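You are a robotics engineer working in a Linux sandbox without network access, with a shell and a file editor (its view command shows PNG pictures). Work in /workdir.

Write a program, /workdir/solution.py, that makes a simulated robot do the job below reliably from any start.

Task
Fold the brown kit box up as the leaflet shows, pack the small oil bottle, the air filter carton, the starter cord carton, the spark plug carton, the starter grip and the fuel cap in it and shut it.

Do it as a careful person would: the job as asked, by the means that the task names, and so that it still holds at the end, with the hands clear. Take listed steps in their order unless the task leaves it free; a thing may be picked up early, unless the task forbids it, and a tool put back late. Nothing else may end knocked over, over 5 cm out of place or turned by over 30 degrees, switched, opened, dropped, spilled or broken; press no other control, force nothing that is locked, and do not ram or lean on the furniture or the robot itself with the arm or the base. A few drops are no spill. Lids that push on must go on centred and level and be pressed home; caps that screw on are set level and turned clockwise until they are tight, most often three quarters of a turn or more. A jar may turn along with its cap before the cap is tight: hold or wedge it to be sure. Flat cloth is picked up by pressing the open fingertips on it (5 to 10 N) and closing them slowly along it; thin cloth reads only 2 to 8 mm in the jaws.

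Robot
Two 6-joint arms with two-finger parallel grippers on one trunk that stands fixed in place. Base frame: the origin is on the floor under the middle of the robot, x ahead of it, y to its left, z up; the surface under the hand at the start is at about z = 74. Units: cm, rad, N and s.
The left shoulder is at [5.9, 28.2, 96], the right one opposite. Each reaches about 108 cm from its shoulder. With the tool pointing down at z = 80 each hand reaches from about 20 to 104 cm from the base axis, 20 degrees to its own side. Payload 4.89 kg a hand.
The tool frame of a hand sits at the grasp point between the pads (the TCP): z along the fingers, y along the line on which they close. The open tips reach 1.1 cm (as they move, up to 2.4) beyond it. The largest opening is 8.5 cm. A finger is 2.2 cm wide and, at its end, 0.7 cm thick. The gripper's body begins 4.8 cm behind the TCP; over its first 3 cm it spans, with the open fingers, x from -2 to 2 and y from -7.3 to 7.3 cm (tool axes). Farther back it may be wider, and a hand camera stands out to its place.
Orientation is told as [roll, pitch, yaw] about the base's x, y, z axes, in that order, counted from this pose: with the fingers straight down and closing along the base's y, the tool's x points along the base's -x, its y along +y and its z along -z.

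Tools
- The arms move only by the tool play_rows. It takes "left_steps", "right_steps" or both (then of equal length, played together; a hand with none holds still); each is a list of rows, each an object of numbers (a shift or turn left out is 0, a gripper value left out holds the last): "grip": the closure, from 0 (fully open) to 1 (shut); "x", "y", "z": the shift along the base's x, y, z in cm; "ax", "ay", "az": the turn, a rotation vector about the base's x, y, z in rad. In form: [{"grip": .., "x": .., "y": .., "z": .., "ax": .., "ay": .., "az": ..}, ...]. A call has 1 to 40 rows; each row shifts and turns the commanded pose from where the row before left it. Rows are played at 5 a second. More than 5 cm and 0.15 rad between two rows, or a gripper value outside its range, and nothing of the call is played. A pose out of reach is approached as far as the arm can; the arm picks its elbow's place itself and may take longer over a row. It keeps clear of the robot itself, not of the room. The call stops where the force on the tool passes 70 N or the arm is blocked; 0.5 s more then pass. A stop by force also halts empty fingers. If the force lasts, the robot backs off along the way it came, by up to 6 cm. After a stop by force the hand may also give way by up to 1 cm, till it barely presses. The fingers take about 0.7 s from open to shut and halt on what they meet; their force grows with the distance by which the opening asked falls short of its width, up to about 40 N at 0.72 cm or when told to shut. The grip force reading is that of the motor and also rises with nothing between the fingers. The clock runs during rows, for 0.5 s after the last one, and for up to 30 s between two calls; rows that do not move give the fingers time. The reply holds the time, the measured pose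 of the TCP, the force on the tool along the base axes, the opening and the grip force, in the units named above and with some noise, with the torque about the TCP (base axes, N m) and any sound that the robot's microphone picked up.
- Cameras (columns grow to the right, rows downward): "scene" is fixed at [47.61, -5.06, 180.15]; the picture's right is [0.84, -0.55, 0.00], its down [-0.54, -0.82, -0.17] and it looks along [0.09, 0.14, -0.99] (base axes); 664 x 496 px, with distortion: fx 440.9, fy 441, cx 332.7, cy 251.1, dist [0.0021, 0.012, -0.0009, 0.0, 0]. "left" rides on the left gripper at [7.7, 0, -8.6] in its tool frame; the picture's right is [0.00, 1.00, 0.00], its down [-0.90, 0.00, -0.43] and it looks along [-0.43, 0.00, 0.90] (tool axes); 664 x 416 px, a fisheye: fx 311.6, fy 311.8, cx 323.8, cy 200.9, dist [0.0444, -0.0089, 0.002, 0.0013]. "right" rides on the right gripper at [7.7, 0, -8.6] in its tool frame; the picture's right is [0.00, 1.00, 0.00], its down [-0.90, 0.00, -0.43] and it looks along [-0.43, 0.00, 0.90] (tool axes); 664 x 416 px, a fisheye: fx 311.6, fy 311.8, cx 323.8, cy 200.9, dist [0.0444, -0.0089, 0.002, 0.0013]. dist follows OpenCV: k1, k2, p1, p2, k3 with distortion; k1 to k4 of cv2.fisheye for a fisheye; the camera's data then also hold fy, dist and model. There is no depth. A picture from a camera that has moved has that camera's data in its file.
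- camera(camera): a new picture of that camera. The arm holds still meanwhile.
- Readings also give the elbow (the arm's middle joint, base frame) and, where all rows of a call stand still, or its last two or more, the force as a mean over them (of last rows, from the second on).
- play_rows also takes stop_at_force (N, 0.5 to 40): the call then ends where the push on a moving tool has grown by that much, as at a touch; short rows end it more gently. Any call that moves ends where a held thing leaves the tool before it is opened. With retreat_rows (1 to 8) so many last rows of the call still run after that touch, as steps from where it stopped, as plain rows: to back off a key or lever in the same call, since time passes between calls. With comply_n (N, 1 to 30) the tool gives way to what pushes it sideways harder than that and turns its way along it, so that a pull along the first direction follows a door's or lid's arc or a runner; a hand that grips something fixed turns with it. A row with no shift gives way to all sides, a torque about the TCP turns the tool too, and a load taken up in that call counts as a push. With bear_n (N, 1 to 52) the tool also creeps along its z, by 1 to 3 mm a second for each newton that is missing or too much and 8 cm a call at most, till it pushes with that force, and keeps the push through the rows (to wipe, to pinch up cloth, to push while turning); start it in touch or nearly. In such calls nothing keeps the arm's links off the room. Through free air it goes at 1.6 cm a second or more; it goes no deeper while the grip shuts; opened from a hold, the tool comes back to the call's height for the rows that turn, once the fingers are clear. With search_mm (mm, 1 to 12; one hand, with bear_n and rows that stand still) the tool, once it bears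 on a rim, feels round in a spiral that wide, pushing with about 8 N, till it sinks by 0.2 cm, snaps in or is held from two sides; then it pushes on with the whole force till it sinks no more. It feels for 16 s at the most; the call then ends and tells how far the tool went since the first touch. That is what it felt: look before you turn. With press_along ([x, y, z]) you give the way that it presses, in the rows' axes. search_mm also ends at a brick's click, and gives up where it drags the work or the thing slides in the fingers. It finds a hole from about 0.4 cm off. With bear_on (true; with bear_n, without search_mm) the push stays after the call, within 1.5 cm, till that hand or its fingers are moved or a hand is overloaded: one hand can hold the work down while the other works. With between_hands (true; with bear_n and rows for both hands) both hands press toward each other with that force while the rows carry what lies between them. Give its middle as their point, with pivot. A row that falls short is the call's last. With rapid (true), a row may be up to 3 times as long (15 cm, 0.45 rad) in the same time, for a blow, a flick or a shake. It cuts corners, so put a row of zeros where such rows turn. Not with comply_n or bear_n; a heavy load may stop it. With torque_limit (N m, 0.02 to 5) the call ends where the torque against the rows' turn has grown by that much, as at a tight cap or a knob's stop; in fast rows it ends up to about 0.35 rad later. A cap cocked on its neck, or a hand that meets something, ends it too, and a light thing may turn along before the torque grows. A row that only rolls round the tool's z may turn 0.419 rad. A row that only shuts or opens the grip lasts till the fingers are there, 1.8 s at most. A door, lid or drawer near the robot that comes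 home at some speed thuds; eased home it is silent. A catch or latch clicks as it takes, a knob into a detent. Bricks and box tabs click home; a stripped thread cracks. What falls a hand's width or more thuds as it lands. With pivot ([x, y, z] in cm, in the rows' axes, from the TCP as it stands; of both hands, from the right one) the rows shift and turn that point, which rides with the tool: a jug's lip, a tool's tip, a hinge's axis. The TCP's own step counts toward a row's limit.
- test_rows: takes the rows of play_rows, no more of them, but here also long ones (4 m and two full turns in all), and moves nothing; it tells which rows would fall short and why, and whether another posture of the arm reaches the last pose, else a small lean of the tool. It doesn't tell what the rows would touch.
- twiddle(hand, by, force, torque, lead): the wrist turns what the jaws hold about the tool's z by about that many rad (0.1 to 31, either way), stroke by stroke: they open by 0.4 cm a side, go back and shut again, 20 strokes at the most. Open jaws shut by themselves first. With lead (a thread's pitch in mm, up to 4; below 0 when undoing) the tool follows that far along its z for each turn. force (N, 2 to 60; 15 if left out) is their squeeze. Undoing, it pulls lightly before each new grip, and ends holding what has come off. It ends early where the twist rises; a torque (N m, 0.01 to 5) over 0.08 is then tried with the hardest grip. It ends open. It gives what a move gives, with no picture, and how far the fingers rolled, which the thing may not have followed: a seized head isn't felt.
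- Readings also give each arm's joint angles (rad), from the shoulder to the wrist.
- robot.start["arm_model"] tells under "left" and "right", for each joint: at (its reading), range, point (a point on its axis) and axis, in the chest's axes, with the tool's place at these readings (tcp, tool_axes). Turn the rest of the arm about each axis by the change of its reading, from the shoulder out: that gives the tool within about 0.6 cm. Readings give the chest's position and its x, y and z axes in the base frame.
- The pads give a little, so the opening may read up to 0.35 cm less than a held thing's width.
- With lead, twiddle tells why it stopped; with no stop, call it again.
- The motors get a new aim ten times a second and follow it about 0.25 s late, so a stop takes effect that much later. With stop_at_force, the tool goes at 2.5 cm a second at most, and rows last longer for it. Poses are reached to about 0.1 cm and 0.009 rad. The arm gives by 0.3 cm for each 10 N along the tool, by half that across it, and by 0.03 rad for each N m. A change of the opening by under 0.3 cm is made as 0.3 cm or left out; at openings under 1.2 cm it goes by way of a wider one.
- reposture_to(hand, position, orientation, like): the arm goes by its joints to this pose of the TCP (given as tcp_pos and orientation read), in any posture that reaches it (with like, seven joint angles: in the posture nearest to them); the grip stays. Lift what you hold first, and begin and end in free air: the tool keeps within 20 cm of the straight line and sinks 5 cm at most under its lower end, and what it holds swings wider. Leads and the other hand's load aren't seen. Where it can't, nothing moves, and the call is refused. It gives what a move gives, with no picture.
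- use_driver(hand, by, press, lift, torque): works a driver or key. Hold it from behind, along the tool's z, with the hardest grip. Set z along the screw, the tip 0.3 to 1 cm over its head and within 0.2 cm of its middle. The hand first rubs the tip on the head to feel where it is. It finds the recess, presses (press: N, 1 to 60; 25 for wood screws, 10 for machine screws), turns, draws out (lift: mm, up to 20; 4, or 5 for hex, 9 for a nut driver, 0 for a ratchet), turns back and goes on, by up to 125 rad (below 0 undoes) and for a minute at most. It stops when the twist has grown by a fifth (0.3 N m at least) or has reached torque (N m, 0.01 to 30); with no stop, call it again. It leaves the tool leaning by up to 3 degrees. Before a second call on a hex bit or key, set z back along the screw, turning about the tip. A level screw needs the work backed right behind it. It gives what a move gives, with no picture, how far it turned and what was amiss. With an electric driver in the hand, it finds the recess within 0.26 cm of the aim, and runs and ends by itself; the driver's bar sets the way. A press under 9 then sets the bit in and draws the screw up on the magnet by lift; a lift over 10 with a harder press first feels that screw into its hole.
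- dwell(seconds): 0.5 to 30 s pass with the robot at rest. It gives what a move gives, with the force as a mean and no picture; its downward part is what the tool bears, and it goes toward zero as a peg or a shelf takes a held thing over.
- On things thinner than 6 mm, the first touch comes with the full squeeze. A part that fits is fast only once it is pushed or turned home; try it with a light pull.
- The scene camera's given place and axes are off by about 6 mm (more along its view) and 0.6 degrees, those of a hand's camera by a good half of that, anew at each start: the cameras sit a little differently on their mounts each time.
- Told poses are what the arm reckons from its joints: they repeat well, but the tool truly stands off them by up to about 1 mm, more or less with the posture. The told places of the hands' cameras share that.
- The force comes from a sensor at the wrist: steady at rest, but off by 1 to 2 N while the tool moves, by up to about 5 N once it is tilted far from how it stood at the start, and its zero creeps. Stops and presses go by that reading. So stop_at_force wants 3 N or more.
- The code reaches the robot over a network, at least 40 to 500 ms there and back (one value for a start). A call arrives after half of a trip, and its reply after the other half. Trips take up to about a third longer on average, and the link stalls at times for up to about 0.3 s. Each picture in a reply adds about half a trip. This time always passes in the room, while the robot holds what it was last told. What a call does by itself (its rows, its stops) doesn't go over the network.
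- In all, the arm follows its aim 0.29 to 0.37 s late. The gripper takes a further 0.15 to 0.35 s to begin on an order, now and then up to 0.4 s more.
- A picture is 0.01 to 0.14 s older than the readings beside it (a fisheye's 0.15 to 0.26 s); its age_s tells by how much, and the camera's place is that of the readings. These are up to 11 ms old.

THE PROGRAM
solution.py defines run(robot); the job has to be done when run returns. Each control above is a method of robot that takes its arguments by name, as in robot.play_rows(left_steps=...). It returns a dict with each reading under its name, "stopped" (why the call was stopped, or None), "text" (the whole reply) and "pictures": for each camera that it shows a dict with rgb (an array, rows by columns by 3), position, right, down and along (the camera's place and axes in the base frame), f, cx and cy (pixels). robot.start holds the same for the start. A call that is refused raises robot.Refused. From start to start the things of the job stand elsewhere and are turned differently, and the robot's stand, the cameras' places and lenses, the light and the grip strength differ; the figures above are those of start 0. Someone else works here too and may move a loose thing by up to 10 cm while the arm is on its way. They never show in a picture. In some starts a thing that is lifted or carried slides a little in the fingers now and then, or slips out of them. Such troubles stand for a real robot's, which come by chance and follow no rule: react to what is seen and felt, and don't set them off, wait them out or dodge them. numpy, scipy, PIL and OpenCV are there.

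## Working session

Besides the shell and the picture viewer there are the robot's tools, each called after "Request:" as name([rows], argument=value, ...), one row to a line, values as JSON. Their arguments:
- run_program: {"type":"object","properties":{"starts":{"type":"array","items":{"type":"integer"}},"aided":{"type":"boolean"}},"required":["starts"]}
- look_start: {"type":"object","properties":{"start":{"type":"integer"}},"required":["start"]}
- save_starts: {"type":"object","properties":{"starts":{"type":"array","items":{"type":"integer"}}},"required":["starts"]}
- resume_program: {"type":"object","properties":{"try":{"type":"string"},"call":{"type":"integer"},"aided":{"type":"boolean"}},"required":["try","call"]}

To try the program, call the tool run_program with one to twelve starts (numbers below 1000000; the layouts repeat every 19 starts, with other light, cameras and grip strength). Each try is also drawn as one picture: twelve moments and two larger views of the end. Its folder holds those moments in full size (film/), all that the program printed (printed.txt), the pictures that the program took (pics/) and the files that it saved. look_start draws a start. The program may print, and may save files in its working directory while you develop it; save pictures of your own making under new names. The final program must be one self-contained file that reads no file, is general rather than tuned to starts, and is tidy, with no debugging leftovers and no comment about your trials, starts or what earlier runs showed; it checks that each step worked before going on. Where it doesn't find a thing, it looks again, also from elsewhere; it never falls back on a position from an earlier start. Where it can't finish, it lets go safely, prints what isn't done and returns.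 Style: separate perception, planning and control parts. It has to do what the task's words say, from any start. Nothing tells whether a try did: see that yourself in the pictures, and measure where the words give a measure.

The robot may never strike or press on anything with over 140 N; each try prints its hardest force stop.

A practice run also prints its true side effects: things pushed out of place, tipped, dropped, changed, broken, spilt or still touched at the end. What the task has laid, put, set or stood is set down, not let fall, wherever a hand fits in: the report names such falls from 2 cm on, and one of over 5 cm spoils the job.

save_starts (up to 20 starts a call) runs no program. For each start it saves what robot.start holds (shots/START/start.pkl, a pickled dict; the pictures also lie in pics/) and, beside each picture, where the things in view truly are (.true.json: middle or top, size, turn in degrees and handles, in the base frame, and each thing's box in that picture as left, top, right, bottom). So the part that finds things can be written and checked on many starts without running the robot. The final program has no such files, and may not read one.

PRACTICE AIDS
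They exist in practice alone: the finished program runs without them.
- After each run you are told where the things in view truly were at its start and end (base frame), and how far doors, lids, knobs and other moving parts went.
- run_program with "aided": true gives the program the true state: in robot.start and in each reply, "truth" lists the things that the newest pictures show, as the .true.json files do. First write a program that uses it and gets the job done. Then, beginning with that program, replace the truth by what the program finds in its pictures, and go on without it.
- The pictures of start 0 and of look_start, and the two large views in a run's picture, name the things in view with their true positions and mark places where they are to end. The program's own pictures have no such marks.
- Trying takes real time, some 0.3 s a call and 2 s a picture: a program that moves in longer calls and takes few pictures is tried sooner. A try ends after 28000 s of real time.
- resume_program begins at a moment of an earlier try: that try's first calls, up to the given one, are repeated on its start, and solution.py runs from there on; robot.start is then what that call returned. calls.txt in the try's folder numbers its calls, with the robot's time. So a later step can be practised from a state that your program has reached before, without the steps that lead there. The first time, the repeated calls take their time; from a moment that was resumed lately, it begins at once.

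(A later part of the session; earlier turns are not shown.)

Request:
run_program(starts=[112,113,114,115,116,117,118,119,120,121,122,123], aided=false)

```text
start 112: the program ran to its end; ended at 637 s after 249 calls; force stops 0; side effects: none; picture: runs/065_start112/film.png
truly, at the start (base frame, cm): brown kit box middle [74.3, -5.8, 74.1], turned -164.0 degrees; small oil bottle middle [75.1, -48.9, 75.0], turned -97.0 degrees; brown kit box inside top [74.3, -6.0, 74.3], turned -164.0 degrees; air filter carton middle [87.3, 24.4, 75.0], turned 102.0 degrees; starter cord carton middle [55.8, 32.2, 75.0], turned -1.0 degrees; spark plug carton middle [96.6, 30.0, 75.1], turned 126.0 degrees; starter grip middle [54.5, -26.7, 74.9], turned 87.0 degrees; fuel cap middle [82.2, -42.7, 75.0], turned 102.0 degrees; brown kit box right lid wing middle [68.5, -29.6, 74.1], turned to 0.0 degrees (shut 90.0, open 0.0); brown kit box right back ear middle [64.6, -19.8, 74.1], turned to 0.0 degrees (shut 90.0, open 0.0); brown kit box right front ear middle [58.6, 0.8, 74.1], turned to -0.0 degrees (shut 90.0, open 0.0); brown kit box inner wall middle [69.7, 10.0, 74.1], turned to -0.0 degrees (shut 90.0, open 0.0); brown kit box lid middle [80.1, -25.9, 74.1], turned to 0.0 degrees (shut 90.0, open 0.0); brown kit box wall top middle [70.5, 7.2, 74.1], turned to -0.0 degrees (shut 90.0, open 0.0); brown kit box lid flap middle [82.8, -35.3, 74.1], turned to 0.0 degrees (shut 90.0, open 0.0); brown kit box right side middle [61.6, -9.5, 74.1], turned to 0.0 degrees (shut 90.0, open 0.0)
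truly, at the end (base frame, cm): brown kit box middle [63.0, -0.3, 74.1], turned 180.0 degrees; brown kit box wall top middle [63.0, 7.6, 79.3], turned to 90.4 degrees (shut 90.0, open 0.0); brown kit box lid middle [63.0, -0.8, 79.2], turned to 90.8 degrees (shut 90.0, open 0.0); brown kit box lid flap middle [63.0, 6.9, 76.9], turned to 89.3 degrees (shut 90.0, open 0.0); brown kit box front wall middle [63.0, 7.9, 76.7], turned to 89.4 degrees (shut 90.0, open 0.0); brown kit box inner wall middle [63.0, 7.2, 76.7], turned to 88.8 degrees (shut 90.0, open 0.0); brown kit box back wall middle [63.0, -8.4, 76.7], turned to 89.9 degrees (shut 90.0, open 0.0); brown kit box right lid wing middle [53.0, -0.5, 77.2], turned to 94.4 degrees (shut 90.0, open 0.0); brown kit box right side middle [52.4, -0.3, 76.7], turned to 89.3 degrees (shut 90.0, open 0.0); brown kit box left side middle [73.7, -0.3, 76.7], turned to 89.3 degrees (shut 90.0, open 0.0)
truly, parts that move: brown kit box right lid wing turns from 90 (shut) to 0 (open) degrees: 0 at the start, 0 to 164.7 on the way, 94.4 at the end; brown kit box right back ear turns from 90 (shut) to 0 (open) degrees: 0 at the start, -52.3 to 156.5 on the way, 89.6 at the end; brown kit box right front ear turns from 90 (shut) to 0 (open) degrees: -0 at the start, -52.3 to 158.9 on the way, 89.6 at the end; brown kit box inner wall turns from 90 (shut) to 0 (open) degrees: -0 at the start, -0 to 108.7 on the way, 88.8 at the end; brown kit box lid turns from 90 (shut) to 0 (open) degrees: 0 at the start, -0.4 to 90.8 on the way, 90.8 at the end; brown kit box wall top turns from 90 (shut) to 0 (open) degrees: -0 at the start, -0.2 to 97.8 on the way, 90.4 at the end; brown kit box lid flap turns from 90 (shut) to 0 (open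) degrees: 0 at the start, 0 to 120 on the way, 89.3 at the end; brown kit box right side turns from 90 (shut) to 0 (open) degrees: 0 at the start, 0 to 153.1 on the way, 89.3 at the end
The box is folded, packed and shut.

start 113: the program ran to its end; ended at 572 s after 219 calls; force stops 0; side effects: none; picture: runs/065_start113/film.png
truly, at the start (base frame, cm): brown kit box middle [69.0, 6.2, 74.1], turned 175.0 degrees; small oil bottle middle [70.5, -35.7, 75.0], turned 114.0 degrees; brown kit box inside top [69.0, 6.0, 74.3], turned 175.0 degrees; air filter carton middle [70.9, 35.7, 75.0], turned 154.0 degrees; starter cord carton middle [59.3, 51.8, 75.0], turned -42.0 degrees; spark plug carton middle [89.4, 43.6, 75.1], turned 46.0 degrees; starter grip middle [87.1, -21.6, 74.9], turned -12.0 degrees; fuel cap middle [87.7, -34.8, 75.0], turned -120.0 degrees; brown kit box lid middle [67.3, -14.7, 74.1], turned to 0.0 degrees (shut 90.0, open 0.0); brown kit box lid flap middle [66.5, -24.4, 74.1], turned to 0.0 degrees (shut 90.0, open 0.0); brown kit box right lid wing middle [55.1, -14.0, 74.1], turned to 0.0 degrees (shut 90.0, open 0.0); brown kit box inner wall middle [70.3, 22.6, 74.1], turned to -0.0 degrees (shut 90.0, open 0.0); brown kit box wall top middle [70.1, 19.7, 74.1], turned to -0.0 degrees (shut 90.0, open 0.0); brown kit box right front ear middle [56.7, 18.0, 74.1], turned to -0.0 degrees (shut 90.0, open 0.0); brown kit box front wall middle [69.8, 16.9, 74.1], turned to -0.0 degrees (shut 90.0, open 0.0); brown kit box back wall middle [68.1, -4.5, 74.1], turned to -0.0 degrees (shut 90.0, open 0.0)
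truly, at the end (base frame, cm): brown kit box wall top middle [63.5, 14.1, 79.3], turned to 89.8 degrees (shut 90.0, open 0.0); brown kit box lid middle [63.4, 5.7, 79.2], turned to 91.0 degrees (shut 90.0, open 0.0); brown kit box lid flap middle [63.5, 13.3, 77.0], turned to 89.0 degrees (shut 90.0, open 0.0); brown kit box inner wall middle [63.5, 13.7, 76.7], turned to 89.4 degrees (shut 90.0, open 0.0); brown kit box front wall middle [63.5, 14.4, 76.7], turned to 89.4 degrees (shut 90.0, open 0.0); brown kit box back wall middle [63.3, -2.0, 76.7], turned to 89.4 degrees (shut 90.0, open 0.0); brown kit box right lid wing middle [53.4, 6.1, 77.2], turned to 94.6 degrees (shut 90.0, open 0.0); brown kit box left side middle [74.1, 6.1, 76.7], turned to 89.3 degrees (shut 90.0, open 0.0); brown kit box right side middle [52.7, 6.3, 76.7], turned to 89.3 degrees (shut 90.0, open 0.0); box leaflet middle [98.7, 16.7, 87.3], turned -90.0 degrees
truly, parts that move: brown kit box lid turns from 90 (shut) to 0 (open) degrees: 0 at the start, -0.3 to 91 on the way, 91 at the end; brown kit box lid flap turns from 90 (shut) to 0 (open) degrees: 0 at the start, 0 to 119.9 on the way, 89 at the end; brown kit box right lid wing turns from 90 (shut) to 0 (open) degrees: 0 at the start, 0 to 164.7 on the way, 94.6 at the end; brown kit box inner wall turns from 90 (shut) to 0 (open) degrees: -0 at the start, -0 to 109 on the way, 89.4 at the end; brown kit box wall top turns from 90 (shut) to 0 (open) degrees: -0 at the start, -0 to 97.7 on the way, 89.8 at the end; brown kit box right front ear turns from 90 (shut) to 0 (open) degrees: -0 at the start, -51.3 to 158.4 on the way, 89.6 at the end; brown kit box front wall turns from 90 (shut) to 0 (open) degrees: -0 at the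 start, -0 to 90.3 on the way, 89.4 at the end; brown kit box back wall turns from 90 (shut) to 0 (open) degrees: -0 at the start, -0.1 to 90.5 on the way, 89.4 at the end
The box is folded, packed and shut.

start 114: the program ran to its end; ended at 707 s after 248 calls; force stops 0; side effects: none; picture: runs/065_start114/film.png
truly, at the start (base frame, cm): brown kit box middle [68.6, 5.3, 74.1], turned -144.0 degrees; small oil bottle middle [61.6, -22.2, 75.0], turned 160.0 degrees; brown kit box inside top [68.7, 5.2, 74.3], turned -144.0 degrees; air filter carton middle [68.3, 42.8, 75.0], turned -172.0 degrees; starter cord carton middle [58.7, 36.1, 75.0], turned 86.0 degrees; spark plug carton middle [75.8, 30.7, 75.1], turned 69.0 degrees; starter grip middle [61.5, -40.6, 74.9], turned 167.0 degrees; fuel cap middle [52.4, -13.2, 75.0], turned -36.0 degrees; brown kit box right back ear middle [64.2, -11.1, 74.1], turned to 0.0 degrees (shut 90.0, open 0.0); brown kit box right side middle [57.9, -2.5, 74.1], turned to 0.0 degrees (shut 90.0, open 0.0); brown kit box inner wall middle [58.8, 18.5, 74.1], turned to -0.0 degrees (shut 90.0, open 0.0); brown kit box wall top middle [60.5, 16.3, 74.1], turned to -0.0 degrees (shut 90.0, open 0.0); brown kit box right lid wing middle [71.3, -19.0, 74.1], turned to 0.0 degrees (shut 90.0, open 0.0); brown kit box right front ear middle [51.6, 6.1, 74.1], turned to -0.0 degrees (shut 90.0, open 0.0); brown kit box front wall middle [62.2, 13.9, 74.1], turned to -0.0 degrees (shut 90.0, open 0.0); brown kit box back wall middle [74.9, -3.4, 74.1], turned to -0.0 degrees (shut 90.0, open 0.0)
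truly, at the end (base frame, cm): brown kit box wall top middle [62.7, 14.5, 79.3], turned to 89.6 degrees (shut 90.0, open 0.0); brown kit box lid middle [63.0, 6.2, 79.2], turned to 90.7 degrees (shut 90.0, open 0.0); brown kit box lid flap middle [62.7, 13.8, 77.0], turned to 89.5 degrees (shut 90.0, open 0.0); brown kit box inner wall middle [62.7, 14.2, 76.8], turned to 89.6 degrees (shut 90.0, open 0.0); brown kit box front wall middle [62.7, 14.9, 76.7], turned to 89.4 degrees (shut 90.0, open 0.0); brown kit box back wall middle [63.2, -1.5, 76.7], turned to 89.9 degrees (shut 90.0, open 0.0); brown kit box right lid wing middle [52.9, 6.2, 77.2], turned to 93.7 degrees (shut 90.0, open 0.0); brown kit box right side middle [52.3, 6.4, 76.7], turned to 89.3 degrees (shut 90.0, open 0.0); brown kit box left side middle [73.6, 7.0, 76.7], turned to 89.3 degrees (shut 90.0, open 0.0)
truly, parts that move: brown kit box right back ear turns from 90 (shut) to 0 (open) degrees: 0 at the start, -47.9 to 158.7 on the way, 89.6 at the end; brown kit box right side turns from 90 (shut) to 0 (open) degrees: 0 at the start, 0 to 151.9 on the way, 89.3 at the end; brown kit box inner wall turns from 90 (shut) to 0 (open) degrees: -0 at the start, -0 to 109.8 on the way, 89.6 at the end; brown kit box wall top turns from 90 (shut) to 0 (open) degrees: -0 at the start, -0.1 to 97.7 on the way, 89.6 at the end; brown kit box right lid wing turns from 90 (shut) to 0 (open) degrees: 0 at the start, 0 to 162.7 on the way, 93.7 at the end; brown kit box right front ear turns from 90 (shut) to 0 (open) degrees: -0 at the start, -48 to 157.9 on the way, 89.6 at the end; brown kit box front wall turns from 90 (shut) to 0 (open) degrees: -0 at the start, -0 to 90.5 on the way, 89.4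 at the end; brown kit box back wall turns from 90 (shut) to 0 (open) degrees: -0 at the start, -0.1 to 90.5 on the way, 89.9 at the end
The box is folded, packed and shut.

start 115: the program ran to its end; ended at 635 s after 230 calls; force stops 0; side effects: none; picture: runs/065_start115/film.png
truly, at the start (base frame, cm): brown kit box middle [68.8, 8.1, 74.1], turned -176.0 degrees; small oil bottle middle [52.2, -22.7, 75.0], turned 149.0 degrees; brown kit box inside top [68.8, 8.0, 74.3], turned -176.0 degrees; air filter carton middle [66.3, 44.5, 75.0], turned 85.0 degrees; starter cord carton middle [68.0, 34.6, 75.0], turned 164.0 degrees; spark plug carton middle [53.7, 37.6, 75.1], turned 40.0 degrees; starter grip middle [59.1, -34.7, 74.9], turned 82.0 degrees; fuel cap middle [86.4, -24.9, 75.0], turned 152.0 degrees; brown kit box right lid wing middle [58.1, -13.9, 74.1], turned to 0.0 degrees (shut 90.0, open 0.0); brown kit box right back ear middle [56.3, -3.4, 74.1], turned to 0.0 degrees (shut 90.0, open 0.0); brown kit box lid flap middle [70.9, -22.5, 74.1], turned to 0.0 degrees (shut 90.0, open 0.0); brown kit box lid middle [70.2, -12.7, 74.1], turned to 0.0 degrees (shut 90.0, open 0.0); brown kit box inner wall middle [67.7, 24.6, 74.1], turned to -0.0 degrees (shut 90.0, open 0.0); brown kit box wall top middle [67.9, 21.7, 74.1], turned to -0.0 degrees (shut 90.0, open 0.0); brown kit box back wall middle [69.5, -2.6, 74.1], turned to -0.0 degrees (shut 90.0, open 0.0); brown kit box front wall middle [68.1, 18.8, 74.1], turned to -0.0 degrees (shut 90.0, open 0.0)
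truly, at the end (base frame, cm): brown kit box wall top middle [58.0, 15.6, 79.2], turned to 90.7 degrees (shut 90.0, open 0.0); brown kit box lid middle [58.2, 7.3, 79.1], turned to 91.6 degrees (shut 90.0, open 0.0); brown kit box lid flap middle [58.0, 14.9, 76.8], turned to 88.5 degrees (shut 90.0, open 0.0); brown kit box front wall middle [58.0, 16.0, 76.7], turned to 89.4 degrees (shut 90.0, open 0.0); brown kit box inner wall middle [58.0, 15.3, 76.7], turned to 88.5 degrees (shut 90.0, open 0.0); brown kit box back wall middle [58.3, -0.4, 76.7], turned to 89.6 degrees (shut 90.0, open 0.0); brown kit box right lid wing middle [48.1, 7.4, 77.1], turned to 94.1 degrees (shut 90.0, open 0.0); brown kit box right side middle [47.5, 7.6, 76.7], turned to 89.3 degrees (shut 90.0, open 0.0); brown kit box left side middle [68.8, 7.9, 76.7], turned to 89.5 degrees (shut 90.0, open 0.0)
truly, parts that move: brown kit box right lid wing turns from 90 (shut) to 0 (open) degrees: 0 at the start, 0 to 164.1 on the way, 94.1 at the end; brown kit box right back ear turns from 90 (shut) to 0 (open) degrees: 0 at the start, -50.5 to 159.7 on the way, 89.6 at the end; brown kit box lid flap turns from 90 (shut) to 0 (open) degrees: 0 at the start, 0 to 120.2 on the way, 88.5 at the end; brown kit box lid turns from 90 (shut) to 0 (open) degrees: 0 at the start, -0.3 to 91.6 on the way, 91.6 at the end; brown kit box inner wall turns from 90 (shut) to 0 (open) degrees: -0 at the start, -0.6 to 109 on the way, 88.5 at the end; brown kit box wall top turns from 90 (shut) to 0 (open) degrees: -0 at the start, -0 to 97.5 on the way, 90.7 at the end; brown kit box back wall turns from 90 (shut) to 0 (open) degrees: -0 at the start, -0.1 to 90.5 on the way, 89.6 at the end; brown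 kit box front wall turns from 90 (shut) to 0 (open) degrees: -0 at the start, -0.1 to 90.4 on the way, 89.4 at the end
The box is folded, packed and shut.

start 116: the program ran to its end; ended at 663 s after 255 calls; force stops 0; side effects: none; picture: runs/065_start116/film.png
truly, at the start (base frame, cm): brown kit box middle [66.2, 12.3, 74.1], turned 145.0 degrees; small oil bottle middle [70.7, -21.9, 75.0], turned 117.0 degrees; brown kit box inside top [66.1, 12.1, 74.3], turned 145.0 degrees; air filter carton middle [79.7, 44.1, 75.0], turned -143.0 degrees; starter cord carton middle [58.0, 36.5, 75.0], turned -25.0 degrees; spark plug carton middle [50.0, 48.6, 75.1], turned -77.0 degrees; starter grip middle [91.0, -29.2, 74.9], turned -140.0 degrees; fuel cap middle [76.5, -33.9, 75.0], turned 28.0 degrees; brown kit box right front ear middle [61.4, 28.6, 74.1], turned to -0.0 degrees (shut 90.0, open 0.0); brown kit box right side middle [55.3, 19.8, 74.1], turned to 0.0 degrees (shut 90.0, open 0.0); brown kit box front wall middle [72.3, 21.1, 74.1], turned to -0.0 degrees (shut 90.0, open 0.0); brown kit box wall top middle [73.9, 23.5, 74.1], turned to -0.0 degrees (shut 90.0, open 0.0); brown kit box inner wall middle [75.5, 25.8, 74.1], turned to -0.0 degrees (shut 90.0, open 0.0); brown kit box left lid wing middle [64.1, -12.1, 74.1], turned to 0.0 degrees (shut 90.0, open 0.0); brown kit box left back ear middle [71.0, -4.0, 74.1], turned to 0.0 degrees (shut 90.0, open 0.0); brown kit box right back ear middle [49.3, 11.0, 74.1], turned to 0.0 degrees (shut 90.0, open 0.0)
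truly, at the end (base frame, cm): brown kit box middle [57.2, 8.0, 74.1], turned 179.0 degrees; brown kit box wall top middle [57.3, 15.9, 79.3], turned to 90.4 degrees (shut 90.0, open 0.0); brown kit box lid middle [57.2, 7.5, 79.2], turned to 91.0 degrees (shut 90.0, open 0.0); brown kit box lid flap middle [57.3, 15.1, 77.1], turned to 89.0 degrees (shut 90.0, open 0.0); brown kit box front wall middle [57.3, 16.2, 76.7], turned to 89.4 degrees (shut 90.0, open 0.0); brown kit box inner wall middle [57.3, 15.5, 76.7], turned to 88.9 degrees (shut 90.0, open 0.0); brown kit box back wall middle [57.1, -0.2, 76.7], turned to 89.3 degrees (shut 90.0, open 0.0); brown kit box right side middle [46.5, 8.1, 76.7], turned to 89.2 degrees (shut 90.0, open 0.0); brown kit box left side middle [67.9, 7.9, 76.7], turned to 89.2 degrees (shut 90.0, open 0.0)
truly, parts that move: brown kit box right front ear turns from 90 (shut) to 0 (open) degrees: -0 at the start, -45.4 to 159.4 on the way, 89.6 at the end; brown kit box right side turns from 90 (shut) to 0 (open) degrees: 0 at the start, 0 to 151.2 on the way, 89.2 at the end; brown kit box front wall turns from 90 (shut) to 0 (open) degrees: -0 at the start, -0.1 to 90.5 on the way, 89.4 at the end; brown kit box wall top turns from 90 (shut) to 0 (open) degrees: -0 at the start, -0 to 97.6 on the way, 90.4 at the end; brown kit box inner wall turns from 90 (shut) to 0 (open) degrees: -0 at the start, -0 to 108.7 on the way, 88.9 at the end; brown kit box left lid wing turns from 90 (shut) to 0 (open) degrees: 0 at the start, 0 to 166.1 on the way, 95.6 at the end; brown kit box left back ear turns from 90 (shut) to 0 (open) degrees: 0 at the start, -56.7 to 158.2 on the way, 89.6 at the end; brown kit box right back ear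 turns from 90 (shut) to 0 (open) degrees: 0 at the start, -45.3 to 158.1 on the way, 89.6 at the end
The box is folded, packed and shut.

start 117: the program ran to its end; ended at 553 s after 219 calls; force stops 0; side effects: none; picture: runs/065_start117/film.png
truly, at the start (base frame, cm): brown kit box middle [63.8, 0.4, 74.1], turned 175.0 degrees; small oil bottle middle [67.3, -43.8, 75.0], turned -121.0 degrees; brown kit box inside top [63.8, 0.2, 74.3], turned 175.0 degrees; air filter carton middle [61.5, 29.9, 75.0], turned -140.0 degrees; starter cord carton middle [76.8, 22.8, 75.0], turned 122.0 degrees; spark plug carton middle [50.1, 30.6, 75.1], turned 68.0 degrees; starter grip middle [83.0, -34.8, 74.9], turned 67.0 degrees; fuel cap middle [51.3, -42.6, 75.0], turned -44.0 degrees; brown kit box lid flap middle [61.1, -30.2, 74.1], turned to 0.0 degrees (shut 90.0, open 0.0); brown kit box lid middle [61.9, -20.4, 74.1], turned to 0.0 degrees (shut 90.0, open 0.0); brown kit box right lid wing middle [49.8, -19.7, 74.1], turned to 0.0 degrees (shut 90.0, open 0.0); brown kit box back wall middle [62.8, -10.3, 74.1], turned to -0.0 degrees (shut 90.0, open 0.0); brown kit box left lid wing middle [74.0, -21.8, 74.1], turned to 0.0 degrees (shut 90.0, open 0.0); brown kit box right back ear middle [49.7, -9.1, 74.1], turned to 0.0 degrees (shut 90.0, open 0.0); brown kit box inner wall middle [65.2, 16.8, 74.1], turned to -0.0 degrees (shut 90.0, open 0.0); brown kit box left back ear middle [76.0, -11.4, 74.1], turned to 0.0 degrees (shut 90.0, open 0.0)
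truly, at the end (base frame, cm): brown kit box middle [58.5, 0.7, 74.1], turned 178.0 degrees; brown kit box wall top middle [58.7, 8.5, 79.2], turned to 91.3 degrees (shut 90.0, open 0.0); brown kit box lid middle [58.5, 0.0, 79.2], turned to 92.7 degrees (shut 90.0, open 0.0); brown kit box lid flap middle [58.7, 7.7, 77.1], turned to 87.0 degrees (shut 90.0, open 0.0); brown kit box front wall middle [58.7, 8.9, 76.7], turned to 89.4 degrees (shut 90.0, open 0.0); brown kit box inner wall middle [58.7, 8.2, 76.7], turned to 87.9 degrees (shut 90.0, open 0.0); brown kit box back wall middle [58.3, -7.6, 76.7], turned to 87.5 degrees (shut 90.0, open 0.0); brown kit box right lid wing middle [48.4, 0.6, 77.3], turned to 94.3 degrees (shut 90.0, open 0.0); brown kit box left side middle [69.2, 0.4, 76.7], turned to 89.4 degrees (shut 90.0, open 0.0); brown kit box right side middle [47.8, 1.0, 76.7], turned to 89.8 degrees (shut 90.0, open 0.0); box leaflet middle [96.6, 6.5, 87.3], turned -106.0 degrees
truly, parts that move: brown kit box lid flap turns from 90 (shut) to 0 (open) degrees: 0 at the start, 0 to 121.3 on the way, 87 at the end; brown kit box lid turns from 90 (shut) to 0 (open) degrees: 0 at the start, -0.3 to 92.7 on the way, 92.7 at the end; brown kit box right lid wing turns from 90 (shut) to 0 (open) degrees: 0 at the start, 0 to 164.3 on the way, 94.3 at the end; brown kit box back wall turns from 90 (shut) to 0 (open) degrees: -0 at the start, -0.1 to 90.5 on the way, 87.5 at the end; brown kit box left lid wing turns from 90 (shut) to 0 (open) degrees: 0 at the start, 0 to 165.5 on the way, 95 at the end; brown kit box right back ear turns from 90 (shut) to 0 (open) degrees: 0 at the start, -58.4 to 158.6 on the way, 89.5 at the end; brown kit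 box inner wall turns from 90 (shut) to 0 (open) degrees: -0 at the start, -0 to 108.7 on the way, 87.9 at the end; brown kit box left back ear turns from 90 (shut) to 0 (open) degrees: 0 at the start, -58.4 to 158.3 on the way, 89.4 at the end
The box is folded, packed and shut.

start 118: the program ran to its end; ended at 718 s after 267 calls; force stops 0; side effects: none; picture: runs/065_start118/film.png
truly, at the start (base frame, cm): brown kit box middle [64.4, 8.4, 74.1], turned -179.0 degrees; small oil bottle middle [76.1, -42.4, 75.0], turned 160.0 degrees; brown kit box inside top [64.4, 8.2, 74.3], turned -179.0 degrees; air filter carton middle [81.6, 31.7, 75.0], turned 82.0 degrees; starter cord carton middle [56.7, 35.0, 75.0], turned 38.0 degrees; spark plug carton middle [48.7, 31.8, 75.1], turned 99.0 degrees; starter grip middle [81.1, -28.2, 74.9], turned -42.0 degrees; fuel cap middle [56.1, -30.8, 75.0], turned -113.0 degrees; brown kit box inner wall middle [64.2, 24.9, 74.1], turned to -0.0 degrees (shut 90.0, open 0.0); brown kit box wall top middle [64.2, 22.0, 74.1], turned to -0.0 degrees (shut 90.0, open 0.0); brown kit box front wall middle [64.3, 19.1, 74.1], turned to -0.0 degrees (shut 90.0, open 0.0); brown kit box lid flap middle [64.7, -22.3, 74.1], turned to 0.0 degrees (shut 90.0, open 0.0); brown kit box right front ear middle [51.1, 19.0, 74.1], turned to -0.0 degrees (shut 90.0, open 0.0); brown kit box left front ear middle [77.5, 19.3, 74.1], turned to -0.0 degrees (shut 90.0, open 0.0); brown kit box lid middle [64.6, -12.5, 74.1], turned to 0.0 degrees (shut 90.0, open 0.0); brown kit box left lid wing middle [76.7, -12.7, 74.1], turned to 0.0 degrees (shut 90.0, open 0.0)
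truly, at the end (base frame, cm): brown kit box wall top middle [53.3, 16.2, 79.2], turned to 91.2 degrees (shut 90.0, open 0.0); brown kit box lid middle [53.4, 7.6, 79.3], turned to 92.1 degrees (shut 90.0, open 0.0); brown kit box lid flap middle [53.3, 15.3, 77.2], turned to 87.5 degrees (shut 90.0, open 0.0); brown kit box front wall middle [53.3, 16.5, 76.7], turned to 89.4 degrees (shut 90.0, open 0.0); brown kit box inner wall middle [53.3, 15.8, 76.7], turned to 88.0 degrees (shut 90.0, open 0.0); brown kit box back wall middle [53.5, 0.0, 76.7], turned to 87.5 degrees (shut 90.0, open 0.0); brown kit box right lid wing middle [43.3, 7.8, 77.3], turned to 95.1 degrees (shut 90.0, open 0.0); brown kit box left side middle [64.0, 8.4, 76.7], turned to 89.5 degrees (shut 90.0, open 0.0); brown kit box right side middle [42.7, 8.2, 76.7], turned to 89.3 degrees (shut 90.0, open 0.0)
truly, parts that move: brown kit box inner wall turns from 90 (shut) to 0 (open) degrees: -0 at the start, -0.6 to 109.1 on the way, 88 at the end; brown kit box wall top turns from 90 (shut) to 0 (open) degrees: -0 at the start, -0 to 97.6 on the way, 91.2 at the end; brown kit box front wall turns from 90 (shut) to 0 (open) degrees: -0 at the start, -0 to 90.5 on the way, 89.4 at the end; brown kit box lid flap turns from 90 (shut) to 0 (open) degrees: 0 at the start, 0 to 123.9 on the way, 87.5 at the end; brown kit box right front ear turns from 90 (shut) to 0 (open) degrees: -0 at the start, -50.9 to 158.1 on the way, 89.6 at the end; brown kit box left front ear turns from 90 (shut) to 0 (open) degrees: -0 at the start, -54.3 to 157 on the way, 89.6 at the end; brown kit box lid turns from 90 (shut) to 0 (open) degrees: 0 at the start, -0.4 to 92.1 on the way, 92.1 at the end; brown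 kit box left lid wing turns from 90 (shut) to 0 (open) degrees: 0 at the start, 0 to 165.9 on the way, 95.8 at the end
The box is folded, packed and shut.

start 119: the program ran to its end; ended at 579 s after 225 calls; force stops 0; side effects: none; picture: runs/065_start119/film.png
truly, at the start (base frame, cm): brown kit box middle [54.6, 2.2, 74.1], turned 167.0 degrees; small oil bottle middle [42.4, -40.8, 75.0], turned -146.0 degrees; brown kit box inside top [54.6, 2.0, 74.3], turned 167.0 degrees; air filter carton middle [58.6, 30.6, 75.0], turned -59.0 degrees; starter cord carton middle [73.0, 26.2, 75.0], turned 52.0 degrees; spark plug carton middle [39.4, 35.7, 75.1], turned 80.0 degrees; starter grip middle [62.6, -35.5, 74.9], turned 147.0 degrees; fuel cap middle [71.4, -33.5, 75.0], turned 179.0 degrees; brown kit box wall top middle [57.8, 15.4, 74.1], turned to -0.0 degrees (shut 90.0, open 0.0); brown kit box inner wall middle [58.4, 18.2, 74.1], turned to -0.0 degrees (shut 90.0, open 0.0); brown kit box front wall middle [57.1, 12.6, 74.1], turned to -0.0 degrees (shut 90.0, open 0.0); brown kit box right front ear middle [44.3, 15.7, 74.1], turned to -0.0 degrees (shut 90.0, open 0.0); brown kit box left lid wing middle [61.6, -21.3, 74.1], turned to 0.0 degrees (shut 90.0, open 0.0); brown kit box right side middle [41.8, 5.2, 74.1], turned to 0.0 degrees (shut 90.0, open 0.0); brown kit box left front ear middle [70.0, 9.6, 74.1], turned to -0.0 degrees (shut 90.0, open 0.0); brown kit box lid flap middle [47.6, -27.7, 74.1], turned to 0.0 degrees (shut 90.0, open 0.0)
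truly, at the end (base frame, cm): brown kit box wall top middle [48.4, 10.3, 79.2], turned to 92.4 degrees (shut 90.0, open 0.0); brown kit box lid middle [48.5, 1.7, 79.3], turned to 92.1 degrees (shut 90.0, open 0.0); brown kit box lid flap middle [48.4, 9.5, 77.2], turned to 87.5 degrees (shut 90.0, open 0.0); brown kit box front wall middle [48.4, 10.6, 76.7], turned to 89.4 degrees (shut 90.0, open 0.0); brown kit box inner wall middle [48.4, 9.9, 76.7], turned to 86.8 degrees (shut 90.0, open 0.0); brown kit box back wall middle [48.7, -5.8, 76.7], turned to 87.5 degrees (shut 90.0, open 0.0); brown kit box right lid wing middle [38.5, 1.9, 77.3], turned to 93.9 degrees (shut 90.0, open 0.0); brown kit box left side middle [59.2, 2.6, 76.7], turned to 89.5 degrees (shut 90.0, open 0.0); brown kit box right side middle [37.9, 2.3, 76.7], turned to 89.7 degrees (shut 90.0, open 0.0); box leaflet middle [85.3, -2.9, 87.3], turned -90.0 degrees
truly, parts that move: brown kit box wall top turns from 90 (shut) to 0 (open) degrees: -0 at the start, -0 to 97.5 on the way, 92.4 at the end; brown kit box inner wall turns from 90 (shut) to 0 (open) degrees: -0 at the start, -0 to 109.1 on the way, 86.8 at the end; brown kit box front wall turns from 90 (shut) to 0 (open) degrees: -0 at the start, -0 to 90.5 on the way, 89.4 at the end; brown kit box right front ear turns from 90 (shut) to 0 (open) degrees: -0 at the start, -55.8 to 158 on the way, 89.6 at the end; brown kit box left lid wing turns from 90 (shut) to 0 (open) degrees: 0 at the start, 0 to 166.8 on the way, 96.3 at the end; brown kit box right side turns from 90 (shut) to 0 (open) degrees: 0 at the start, 0 to 154.1 on the way, 89.7 at the end; brown kit box left front ear turns from 90 (shut) to 0 (open) degrees: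 -0 at the start, -54.6 to 159.8 on the way, 89.6 at the end; brown kit box lid flap turns from 90 (shut) to 0 (open) degrees: 0 at the start, 0 to 122.5 on the way, 87.5 at the end
The box is folded, packed and shut.

start 120: the program ran to its end; ended at 784 s after 272 calls; force stops 0; side effects: none; picture: runs/065_start120/film.png
truly, at the start (base frame, cm): brown kit box middle [59.8, -9.1, 74.1], turned -8.0 degrees; small oil bottle middle [52.9, -35.0, 75.0], turned -68.0 degrees; brown kit box inside top [59.9, -9.0, 74.3], turned -8.0 degrees; air filter carton middle [45.6, 30.6, 75.0], turned -67.0 degrees; starter cord carton middle [54.8, 41.4, 75.0], turned -17.0 degrees; spark plug carton middle [62.0, 31.6, 75.1], turned 65.0 degrees; starter grip middle [62.6, -43.1, 74.9], turned 172.0 degrees; fuel cap middle [77.9, -29.3, 75.0], turned -168.0 degrees; brown kit box inner wall middle [57.6, -25.4, 74.1], turned to -0.0 degrees (shut 90.0, open 0.0); brown kit box wall top middle [58.0, -22.6, 74.1], turned to -0.0 degrees (shut 90.0, open 0.0); brown kit box front wall middle [58.4, -19.8, 74.1], turned to -0.0 degrees (shut 90.0, open 0.0); brown kit box left front ear middle [45.3, -18.0, 74.1], turned to -0.0 degrees (shut 90.0, open 0.0); brown kit box left lid wing middle [50.6, 13.6, 74.1], turned to 0.0 degrees (shut 90.0, open 0.0); brown kit box lid middle [62.6, 11.6, 74.1], turned to 0.0 degrees (shut 90.0, open 0.0); brown kit box right front ear middle [71.5, -21.6, 74.1], turned to -0.0 degrees (shut 90.0, open 0.0); brown kit box lid flap middle [64.0, 21.3, 74.1], turned to 0.0 degrees (shut 90.0, open 0.0)
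truly, at the end (base frame, cm): brown kit box middle [53.0, -8.2, 74.1], turned 0.0 degrees; brown kit box wall top middle [52.9, -16.1, 79.3], turned to 90.4 degrees (shut 90.0, open 0.0); brown kit box lid middle [53.0, -7.5, 79.3], turned to 92.1 degrees (shut 90.0, open 0.0); brown kit box lid flap middle [52.9, -15.2, 77.2], turned to 87.5 degrees (shut 90.0, open 0.0); brown kit box front wall middle [52.9, -16.4, 76.7], turned to 89.4 degrees (shut 90.0, open 0.0); brown kit box inner wall middle [52.9, -15.7, 76.7], turned to 88.8 degrees (shut 90.0, open 0.0); brown kit box back wall middle [53.0, 0.1, 76.7], turned to 87.5 degrees (shut 90.0, open 0.0); brown kit box right side middle [63.6, -8.2, 76.7], turned to 89.3 degrees (shut 90.0, open 0.0); brown kit box left side middle [42.3, -8.2, 76.7], turned to 89.3 degrees (shut 90.0, open 0.0)
truly, parts that move: brown kit box inner wall turns from 90 (shut) to 0 (open) degrees: -0 at the start, -0 to 110.9 on the way, 88.8 at the end; brown kit box wall top turns from 90 (shut) to 0 (open) degrees: -0 at the start, -0 to 97.6 on the way, 90.4 at the end; brown kit box front wall turns from 90 (shut) to 0 (open) degrees: -0 at the start, -0.1 to 90.5 on the way, 89.4 at the end; brown kit box left front ear turns from 90 (shut) to 0 (open) degrees: -0 at the start, -52.9 to 158.1 on the way, 89.6 at the end; brown kit box left lid wing turns from 90 (shut) to 0 (open) degrees: 0 at the start, 0 to 162.6 on the way, 94.2 at the end; brown kit box lid turns from 90 (shut) to 0 (open) degrees: 0 at the start, -0.3 to 92.1 on the way, 92.1 at the end; brown kit box right front ear turns from 90 (shut) to 0 (open) degrees: -0 at the start, -45.3 to 158.4 on the way, 89.6 at the end; brown kit box lid flap turns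 from 90 (shut) to 0 (open) degrees: 0 at the start, 0 to 122.1 on the way, 87.5 at the end
The box is folded, packed and shut.

start 121: the program ran to its end; ended at 73 s after 40 calls; force stops 0; side effects: none; picture: runs/065_start121/film.png
truly, at the start (base frame, cm): brown kit box middle [59.9, 16.8, 74.1], turned 160.0 degrees; small oil bottle middle [47.8, -20.8, 75.0], turned 26.0 degrees; brown kit box inside top [59.8, 16.7, 74.3], turned 160.0 degrees; air filter carton middle [45.1, 41.6, 75.0], turned 171.0 degrees; starter cord carton middle [64.2, 43.1, 75.0], turned 100.0 degrees; spark plug carton middle [63.1, 56.3, 75.1], turned 55.0 degrees; starter grip middle [50.8, -29.6, 74.9], turned 27.0 degrees; fuel cap middle [64.1, -21.2, 75.0], turned 122.0 degrees; brown kit box lid flap middle [49.5, -12.0, 74.1], turned to 0.0 degrees (shut 90.0, open 0.0); brown kit box lid middle [52.8, -2.9, 74.1], turned to 0.0 degrees (shut 90.0, open 0.0); brown kit box left lid wing middle [64.1, -7.3, 74.1], turned to 0.0 degrees (shut 90.0, open 0.0); brown kit box right lid wing middle [41.2, 0.9, 74.1], turned to 0.0 degrees (shut 90.0, open 0.0); brown kit box back wall middle [56.2, 6.7, 74.1], turned to -0.0 degrees (shut 90.0, open 0.0); brown kit box left back ear middle [68.7, 2.3, 74.1], turned to 0.0 degrees (shut 90.0, open 0.0); brown kit box right front ear middle [51.0, 31.4, 74.1], turned to -0.0 degrees (shut 90.0, open 0.0); brown kit box right back ear middle [43.8, 11.2, 74.1], turned to 0.0 degrees (shut 90.0, open 0.0)
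truly, at the end (base frame, cm): brown kit box middle [59.9, 16.8, 74.1], turned 160.0 degrees; small oil bottle middle [46.3, -27.0, 75.0], turned 18.0 degrees; brown kit box inside top [59.8, 16.7, 74.3], turned 160.0 degrees; air filter carton middle [45.1, 41.6, 75.0], turned 171.0 degrees; starter cord carton middle [64.2, 43.1, 75.0], turned 100.0 degrees; spark plug carton middle [63.1, 56.3, 75.1], turned 55.0 degrees; starter grip middle [50.8, -29.7, 74.9], turned 27.0 degrees; fuel cap middle [64.1, -21.2, 75.0], turned 122.0 degrees; brown kit box inner wall middle [65.4, 32.3, 74.1], turned to -0.0 degrees (shut 90.0, open 0.0); brown kit box wall top middle [64.4, 29.7, 74.1], turned to -0.0 degrees (shut 90.0, open 0.0); brown kit box right front ear middle [51.0, 31.4, 74.1], turned to -0.0 degrees (shut 90.0, open 0.0); brown kit box front wall middle [63.5, 26.9, 74.1], turned to -0.0 degrees (shut 90.0, open 0.0); brown kit box lid flap middle [49.5, -12.0, 74.1], turned to 0.0 degrees (shut 90.0, open 0.0); brown kit box left front ear middle [75.9, 22.5, 74.1], turned to -0.0 degrees (shut 90.0, open 0.0); brown kit box right side middle [47.4, 21.3, 74.1], turned to 0.0 degrees (shut 90.0, open 0.0); brown kit box lid middle [52.8, -2.9, 74.1], turned to 0.0 degrees (shut 90.0, open 0.0)
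truly, parts that move: brown kit box lid flap turns from 90 (shut) to 0 (open) degrees: 0 at the start, 0 to 0 on the way, 0 at the end; brown kit box lid turns from 90 (shut) to 0 (open) degrees: 0 at the start, 0 to 0 on the way, 0 at the end; brown kit box left lid wing turns from 90 (shut) to 0 (open) degrees: 0 at the start, 0 to 0 on the way, 0 at the end; brown kit box right lid wing turns from 90 (shut) to 0 (open) degrees: 0 at the start, 0 to 0 on the way, 0 at the end; brown kit box back wall turns from 90 (shut) to 0 (open) degrees: -0 at the start, -0 to -0 on the way, -0 at the end; brown kit box left back ear turns from 90 (shut) to 0 (open) degrees: 0 at the start, 0 to 0 on the way, 0 at the end; brown kit box right front ear turns from 90 (shut) to 0 (open) degrees: -0 at the start, -0 to -0 on the way, -0 at the end; brown kit box right back ear turns from 90 (shut) to 0 (open) degrees: 0 at the start, 0 to 0 on the way, 0 at the end
Stopped because the oil bottle could not be gripped. Not done: making room, squaring the blank, gathering the parts, folding the sides, folding the ears, folding the front wall, creasing the wings and the flap, raising the lid, packing, shutting the lid.

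start 122: the program ran to its end; ended at 643 s after 241 calls; force stops 0; side effects: none; picture: runs/065_start122/film.png
truly, at the start (base frame, cm): brown kit box middle [69.1, 8.6, 74.1], turned 175.0 degrees; small oil bottle middle [78.0, -36.3, 75.0], turned -96.0 degrees; brown kit box inside top [69.1, 8.4, 74.3], turned 175.0 degrees; air filter carton middle [82.7, 39.7, 75.0], turned 70.0 degrees; starter cord carton middle [55.5, 41.2, 75.0], turned 100.0 degrees; spark plug carton middle [59.0, 33.1, 75.1], turned -10.0 degrees; starter grip middle [84.4, -32.3, 74.9], turned -78.0 degrees; fuel cap middle [57.5, -28.2, 75.0], turned 150.0 degrees; brown kit box inner wall middle [70.4, 25.0, 74.1], turned to -0.0 degrees (shut 90.0, open 0.0); brown kit box wall top middle [70.2, 22.1, 74.1], turned to -0.0 degrees (shut 90.0, open 0.0); brown kit box front wall middle [70.0, 19.2, 74.1], turned to -0.0 degrees (shut 90.0, open 0.0); brown kit box lid flap middle [66.5, -22.0, 74.1], turned to 0.0 degrees (shut 90.0, open 0.0); brown kit box lid middle [67.3, -12.3, 74.1], turned to 0.0 degrees (shut 90.0, open 0.0); brown kit box left front ear middle [83.1, 18.2, 74.1], turned to -0.0 degrees (shut 90.0, open 0.0); brown kit box right lid wing middle [55.2, -11.6, 74.1], turned to 0.0 degrees (shut 90.0, open 0.0); brown kit box right front ear middle [56.8, 20.4, 74.1], turned to -0.0 degrees (shut 90.0, open 0.0)
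truly, at the end (base frame, cm): brown kit box wall top middle [57.7, 16.0, 79.3], turned to 88.2 degrees (shut 90.0, open 0.0); brown kit box lid middle [57.8, 7.4, 79.3], turned to 91.9 degrees (shut 90.0, open 0.0); brown kit box lid flap middle [57.7, 15.2, 77.3], turned to 87.7 degrees (shut 90.0, open 0.0); brown kit box inner wall middle [57.7, 15.6, 76.8], turned to 91.0 degrees (shut 90.0, open 0.0); brown kit box front wall middle [57.7, 16.3, 76.7], turned to 89.4 degrees (shut 90.0, open 0.0); brown kit box back wall middle [57.8, -0.1, 76.7], turned to 87.5 degrees (shut 90.0, open 0.0); brown kit box right lid wing middle [47.7, 7.7, 77.4], turned to 93.8 degrees (shut 90.0, open 0.0); brown kit box right side middle [47.1, 8.1, 76.7], turned to 89.3 degrees (shut 90.0, open 0.0); brown kit box left side middle [68.4, 8.2, 76.7], turned to 90.0 degrees (shut 90.0, open 0.0)
truly, parts that move: brown kit box inner wall turns from 90 (shut) to 0 (open) degrees: -0 at the start, -0 to 108.8 on the way, 91 at the end; brown kit box wall top turns from 90 (shut) to 0 (open) degrees: -0 at the start, -0 to 97.5 on the way, 88.2 at the end; brown kit box front wall turns from 90 (shut) to 0 (open) degrees: -0 at the start, -0.1 to 90.3 on the way, 89.4 at the end; brown kit box lid flap turns from 90 (shut) to 0 (open) degrees: 0 at the start, 0 to 121.5 on the way, 87.7 at the end; brown kit box lid turns from 90 (shut) to 0 (open) degrees: 0 at the start, -0.3 to 91.9 on the way, 91.9 at the end; brown kit box left front ear turns from 90 (shut) to 0 (open) degrees: -0 at the start, -58.8 to 156.3 on the way, 89.6 at the end; brown kit box right lid wing turns from 90 (shut) to 0 (open) degrees: 0 at the start, 0 to 163.1 on the way, 93.8 at the end; brown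 kit box right front ear turns from 90 (shut) to 0 (open) degrees: -0 at the start, -41.8 to 156.2 on the way, 89.6 at the end
The box is folded, packed and shut.

start 123: the program ran to its end; ended at 672 s after 245 calls; force stops 0; side effects: none; picture: runs/065_start123/film.png
truly, at the start (base frame, cm): brown kit box middle [75.9, 3.4, 74.1], turned -169.0 degrees; small oil bottle middle [102.8, -32.1, 75.0], turned -74.0 degrees; brown kit box inside top [75.9, 3.2, 74.3], turned -169.0 degrees; air filter carton middle [67.9, 34.6, 75.0], turned -171.0 degrees; starter cord carton middle [94.5, 47.8, 75.0], turned 85.0 degrees; spark plug carton middle [79.7, 36.7, 75.1], turned 48.0 degrees; starter grip middle [63.6, -37.9, 74.9], turned 40.0 degrees; fuel cap middle [60.2, -19.4, 75.0], turned 80.0 degrees; brown kit box inner wall middle [72.9, 19.5, 74.1], turned to -0.0 degrees (shut 90.0, open 0.0); brown kit box right front ear middle [60.9, 11.5, 74.1], turned to -0.0 degrees (shut 90.0, open 0.0); brown kit box wall top middle [73.4, 16.8, 74.1], turned to -0.0 degrees (shut 90.0, open 0.0); brown kit box front wall middle [73.9, 13.9, 74.1], turned to -0.0 degrees (shut 90.0, open 0.0); brown kit box right side middle [62.9, 1.0, 74.1], turned to 0.0 degrees (shut 90.0, open 0.0); brown kit box right back ear middle [64.9, -9.5, 74.1], turned to 0.0 degrees (shut 90.0, open 0.0); brown kit box right lid wing middle [67.8, -19.7, 74.1], turned to 0.0 degrees (shut 90.0, open 0.0); brown kit box left front ear middle [86.9, 16.4, 74.1], turned to -0.0 degrees (shut 90.0, open 0.0)
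truly, at the end (base frame, cm): brown kit box middle [70.8, -3.1, 74.1], turned 165.0 degrees; small oil bottle middle [74.2, -7.3, 75.3], turned 165.0 degrees; brown kit box inside top [70.8, -3.3, 74.3], turned 165.0 degrees; air filter carton middle [64.2, -4.0, 75.3], turned 165.0 degrees; starter cord carton middle [78.1, -3.7, 76.4], turned -105.0 degrees; spark plug carton middle [79.7, 36.7, 75.1], turned 48.0 degrees; starter grip middle [63.6, -37.9, 74.9], turned 40.0 degrees; fuel cap middle [73.4, -38.1, 75.1], turned 87.0 degrees; brown kit box wall top middle [72.8, 4.5, 79.3], turned to 90.0 degrees (shut 90.0, open 0.0); brown kit box left side middle [81.1, -5.8, 76.7], turned to 90.6 degrees (shut 90.0, open 0.0); brown kit box inner wall middle [72.7, 4.1, 76.7], turned to 89.2 degrees (shut 90.0, open 0.0); brown kit box front wall middle [72.9, 4.8, 76.7], turned to 89.4 degrees (shut 90.0, open 0.0); brown kit box left back ear middle [76.3, -12.7, 76.7], turned to 88.5 degrees (shut 90.0, open 0.0); brown kit box left lid wing middle [75.9, -23.3, 82.8], turned to 96.0 degrees (shut 90.0, open 0.0); brown kit box back wall middle [68.2, -13.1, 75.5], turned to 32.8 degrees (shut 90.0, open 0.0); brown kit box right back ear middle [61.2, -8.8, 76.7], turned to 88.9 degrees (shut 90.0, open 0.0)
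truly, parts that move: brown kit box inner wall turns from 90 (shut) to 0 (open) degrees: -0 at the start, -0 to 109 on the way, 89.2 at the end; brown kit box right front ear turns from 90 (shut) to 0 (open) degrees: -0 at the start, -46.7 to 156.8 on the way, 89.6 at the end; brown kit box wall top turns from 90 (shut) to 0 (open) degrees: -0 at the start, -0.3 to 97.4 on the way, 90 at the end; brown kit box front wall turns from 90 (shut) to 0 (open) degrees: -0 at the start, -0.1 to 90.5 on the way, 89.4 at the end; brown kit box right side turns from 90 (shut) to 0 (open) degrees: 0 at the start, 0 to 151.5 on the way, 89.2 at the end; brown kit box right back ear turns from 90 (shut) to 0 (open) degrees: 0 at the start, -46.7 to 159.1 on the way, 88.9 at the end; brown kit box right lid wing turns from 90 (shut) to 0 (open) degrees: 0 at the start, 0 to 162.2 on the way, 93.9 at the end; brown kit box left front ear turns from 90 (shut) to 0 (open) degrees: -0 at the start, -54.4 to 157.3 on the way, 89.6 at the end
Stopped because the starter cord carton could not be gripped. Not done: packing, shutting the lid.
```

View /workdir/runs/065_start121/film.png

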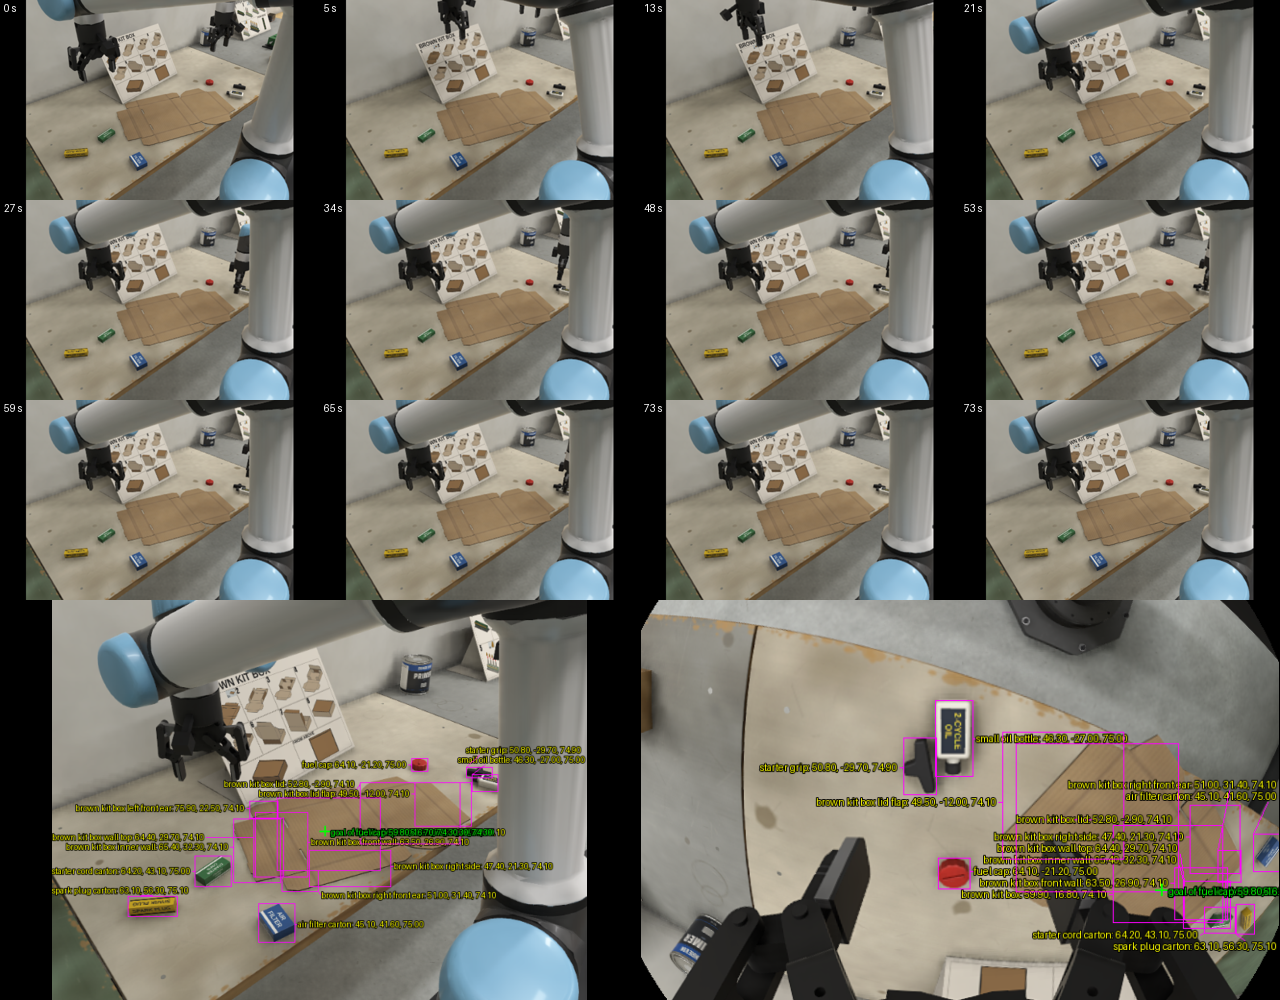

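```bash
cd /workdir; cp solution.py final_v2.py; ls runs/065_start121 runs/065_start121/pics runs/065_start123; cut -c1-230 runs/065_start121/calls.txt | head -60
```

```text
runs/065_start121:
calls.txt
film
film.png
pics
printed.txt
solution.py

runs/065_start121/pics:
000_left.json
000_left.png
000_right.json
000_right.png
000_scene.json
000_scene.png
004_left.json
004_left.png
005_right.json
005_right.png
007_left.json
007_left.png
008_right.json
008_right.png
011_left.json
011_left.png
012_right.json
012_right.png
016_right.json
016_right.png
025_right.json
025_right.png
029_right.json
029_right.png
036_right.json
036_right.png
044_right.json
044_right.png

runs/065_start123:
calls.txt
film
film.png
pics
printed.txt
solution.py
1 1.6 s play_rows
2 5.3 s play_rows
3 5.4 s camera
4 5.5 s camera
5 9.3 s play_rows
6 9.4 s camera
7 9.5 s camera
8 13.3 s play_rows
9 13.4 s camera
10 13.6 s camera
11 20.9 s play_rows
12 24.6 s play_rows
13 24.7 s camera
14 26.8 s play_rows
15 28.8 s play_rows
16 31.3 s play_rows
17 34.2 s play_rows
18 35.4 s play_rows
19 37.3 s play_rows
20 37.4 s camera
21 38.8 s play_rows
22 40.9 s play_rows
23 41.0 s camera
24 43.0 s play_rows
25 44.7 s play_rows
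26 47.7 s play_rows
27 48.8 s play_rows
28 50.7 s play_rows
29 50.9 s camera
30 53.0 s play_rows
31 54.8 s play_rows
32 57.8 s play_rows
33 58.9 s play_rows
34 60.9 s play_rows
35 61.0 s camera
36 62.9 s play_rows
37 64.6 s play_rows
38 67.6 s play_rows
39 69.5 s play_rows
40 72.8 s play_rows
```

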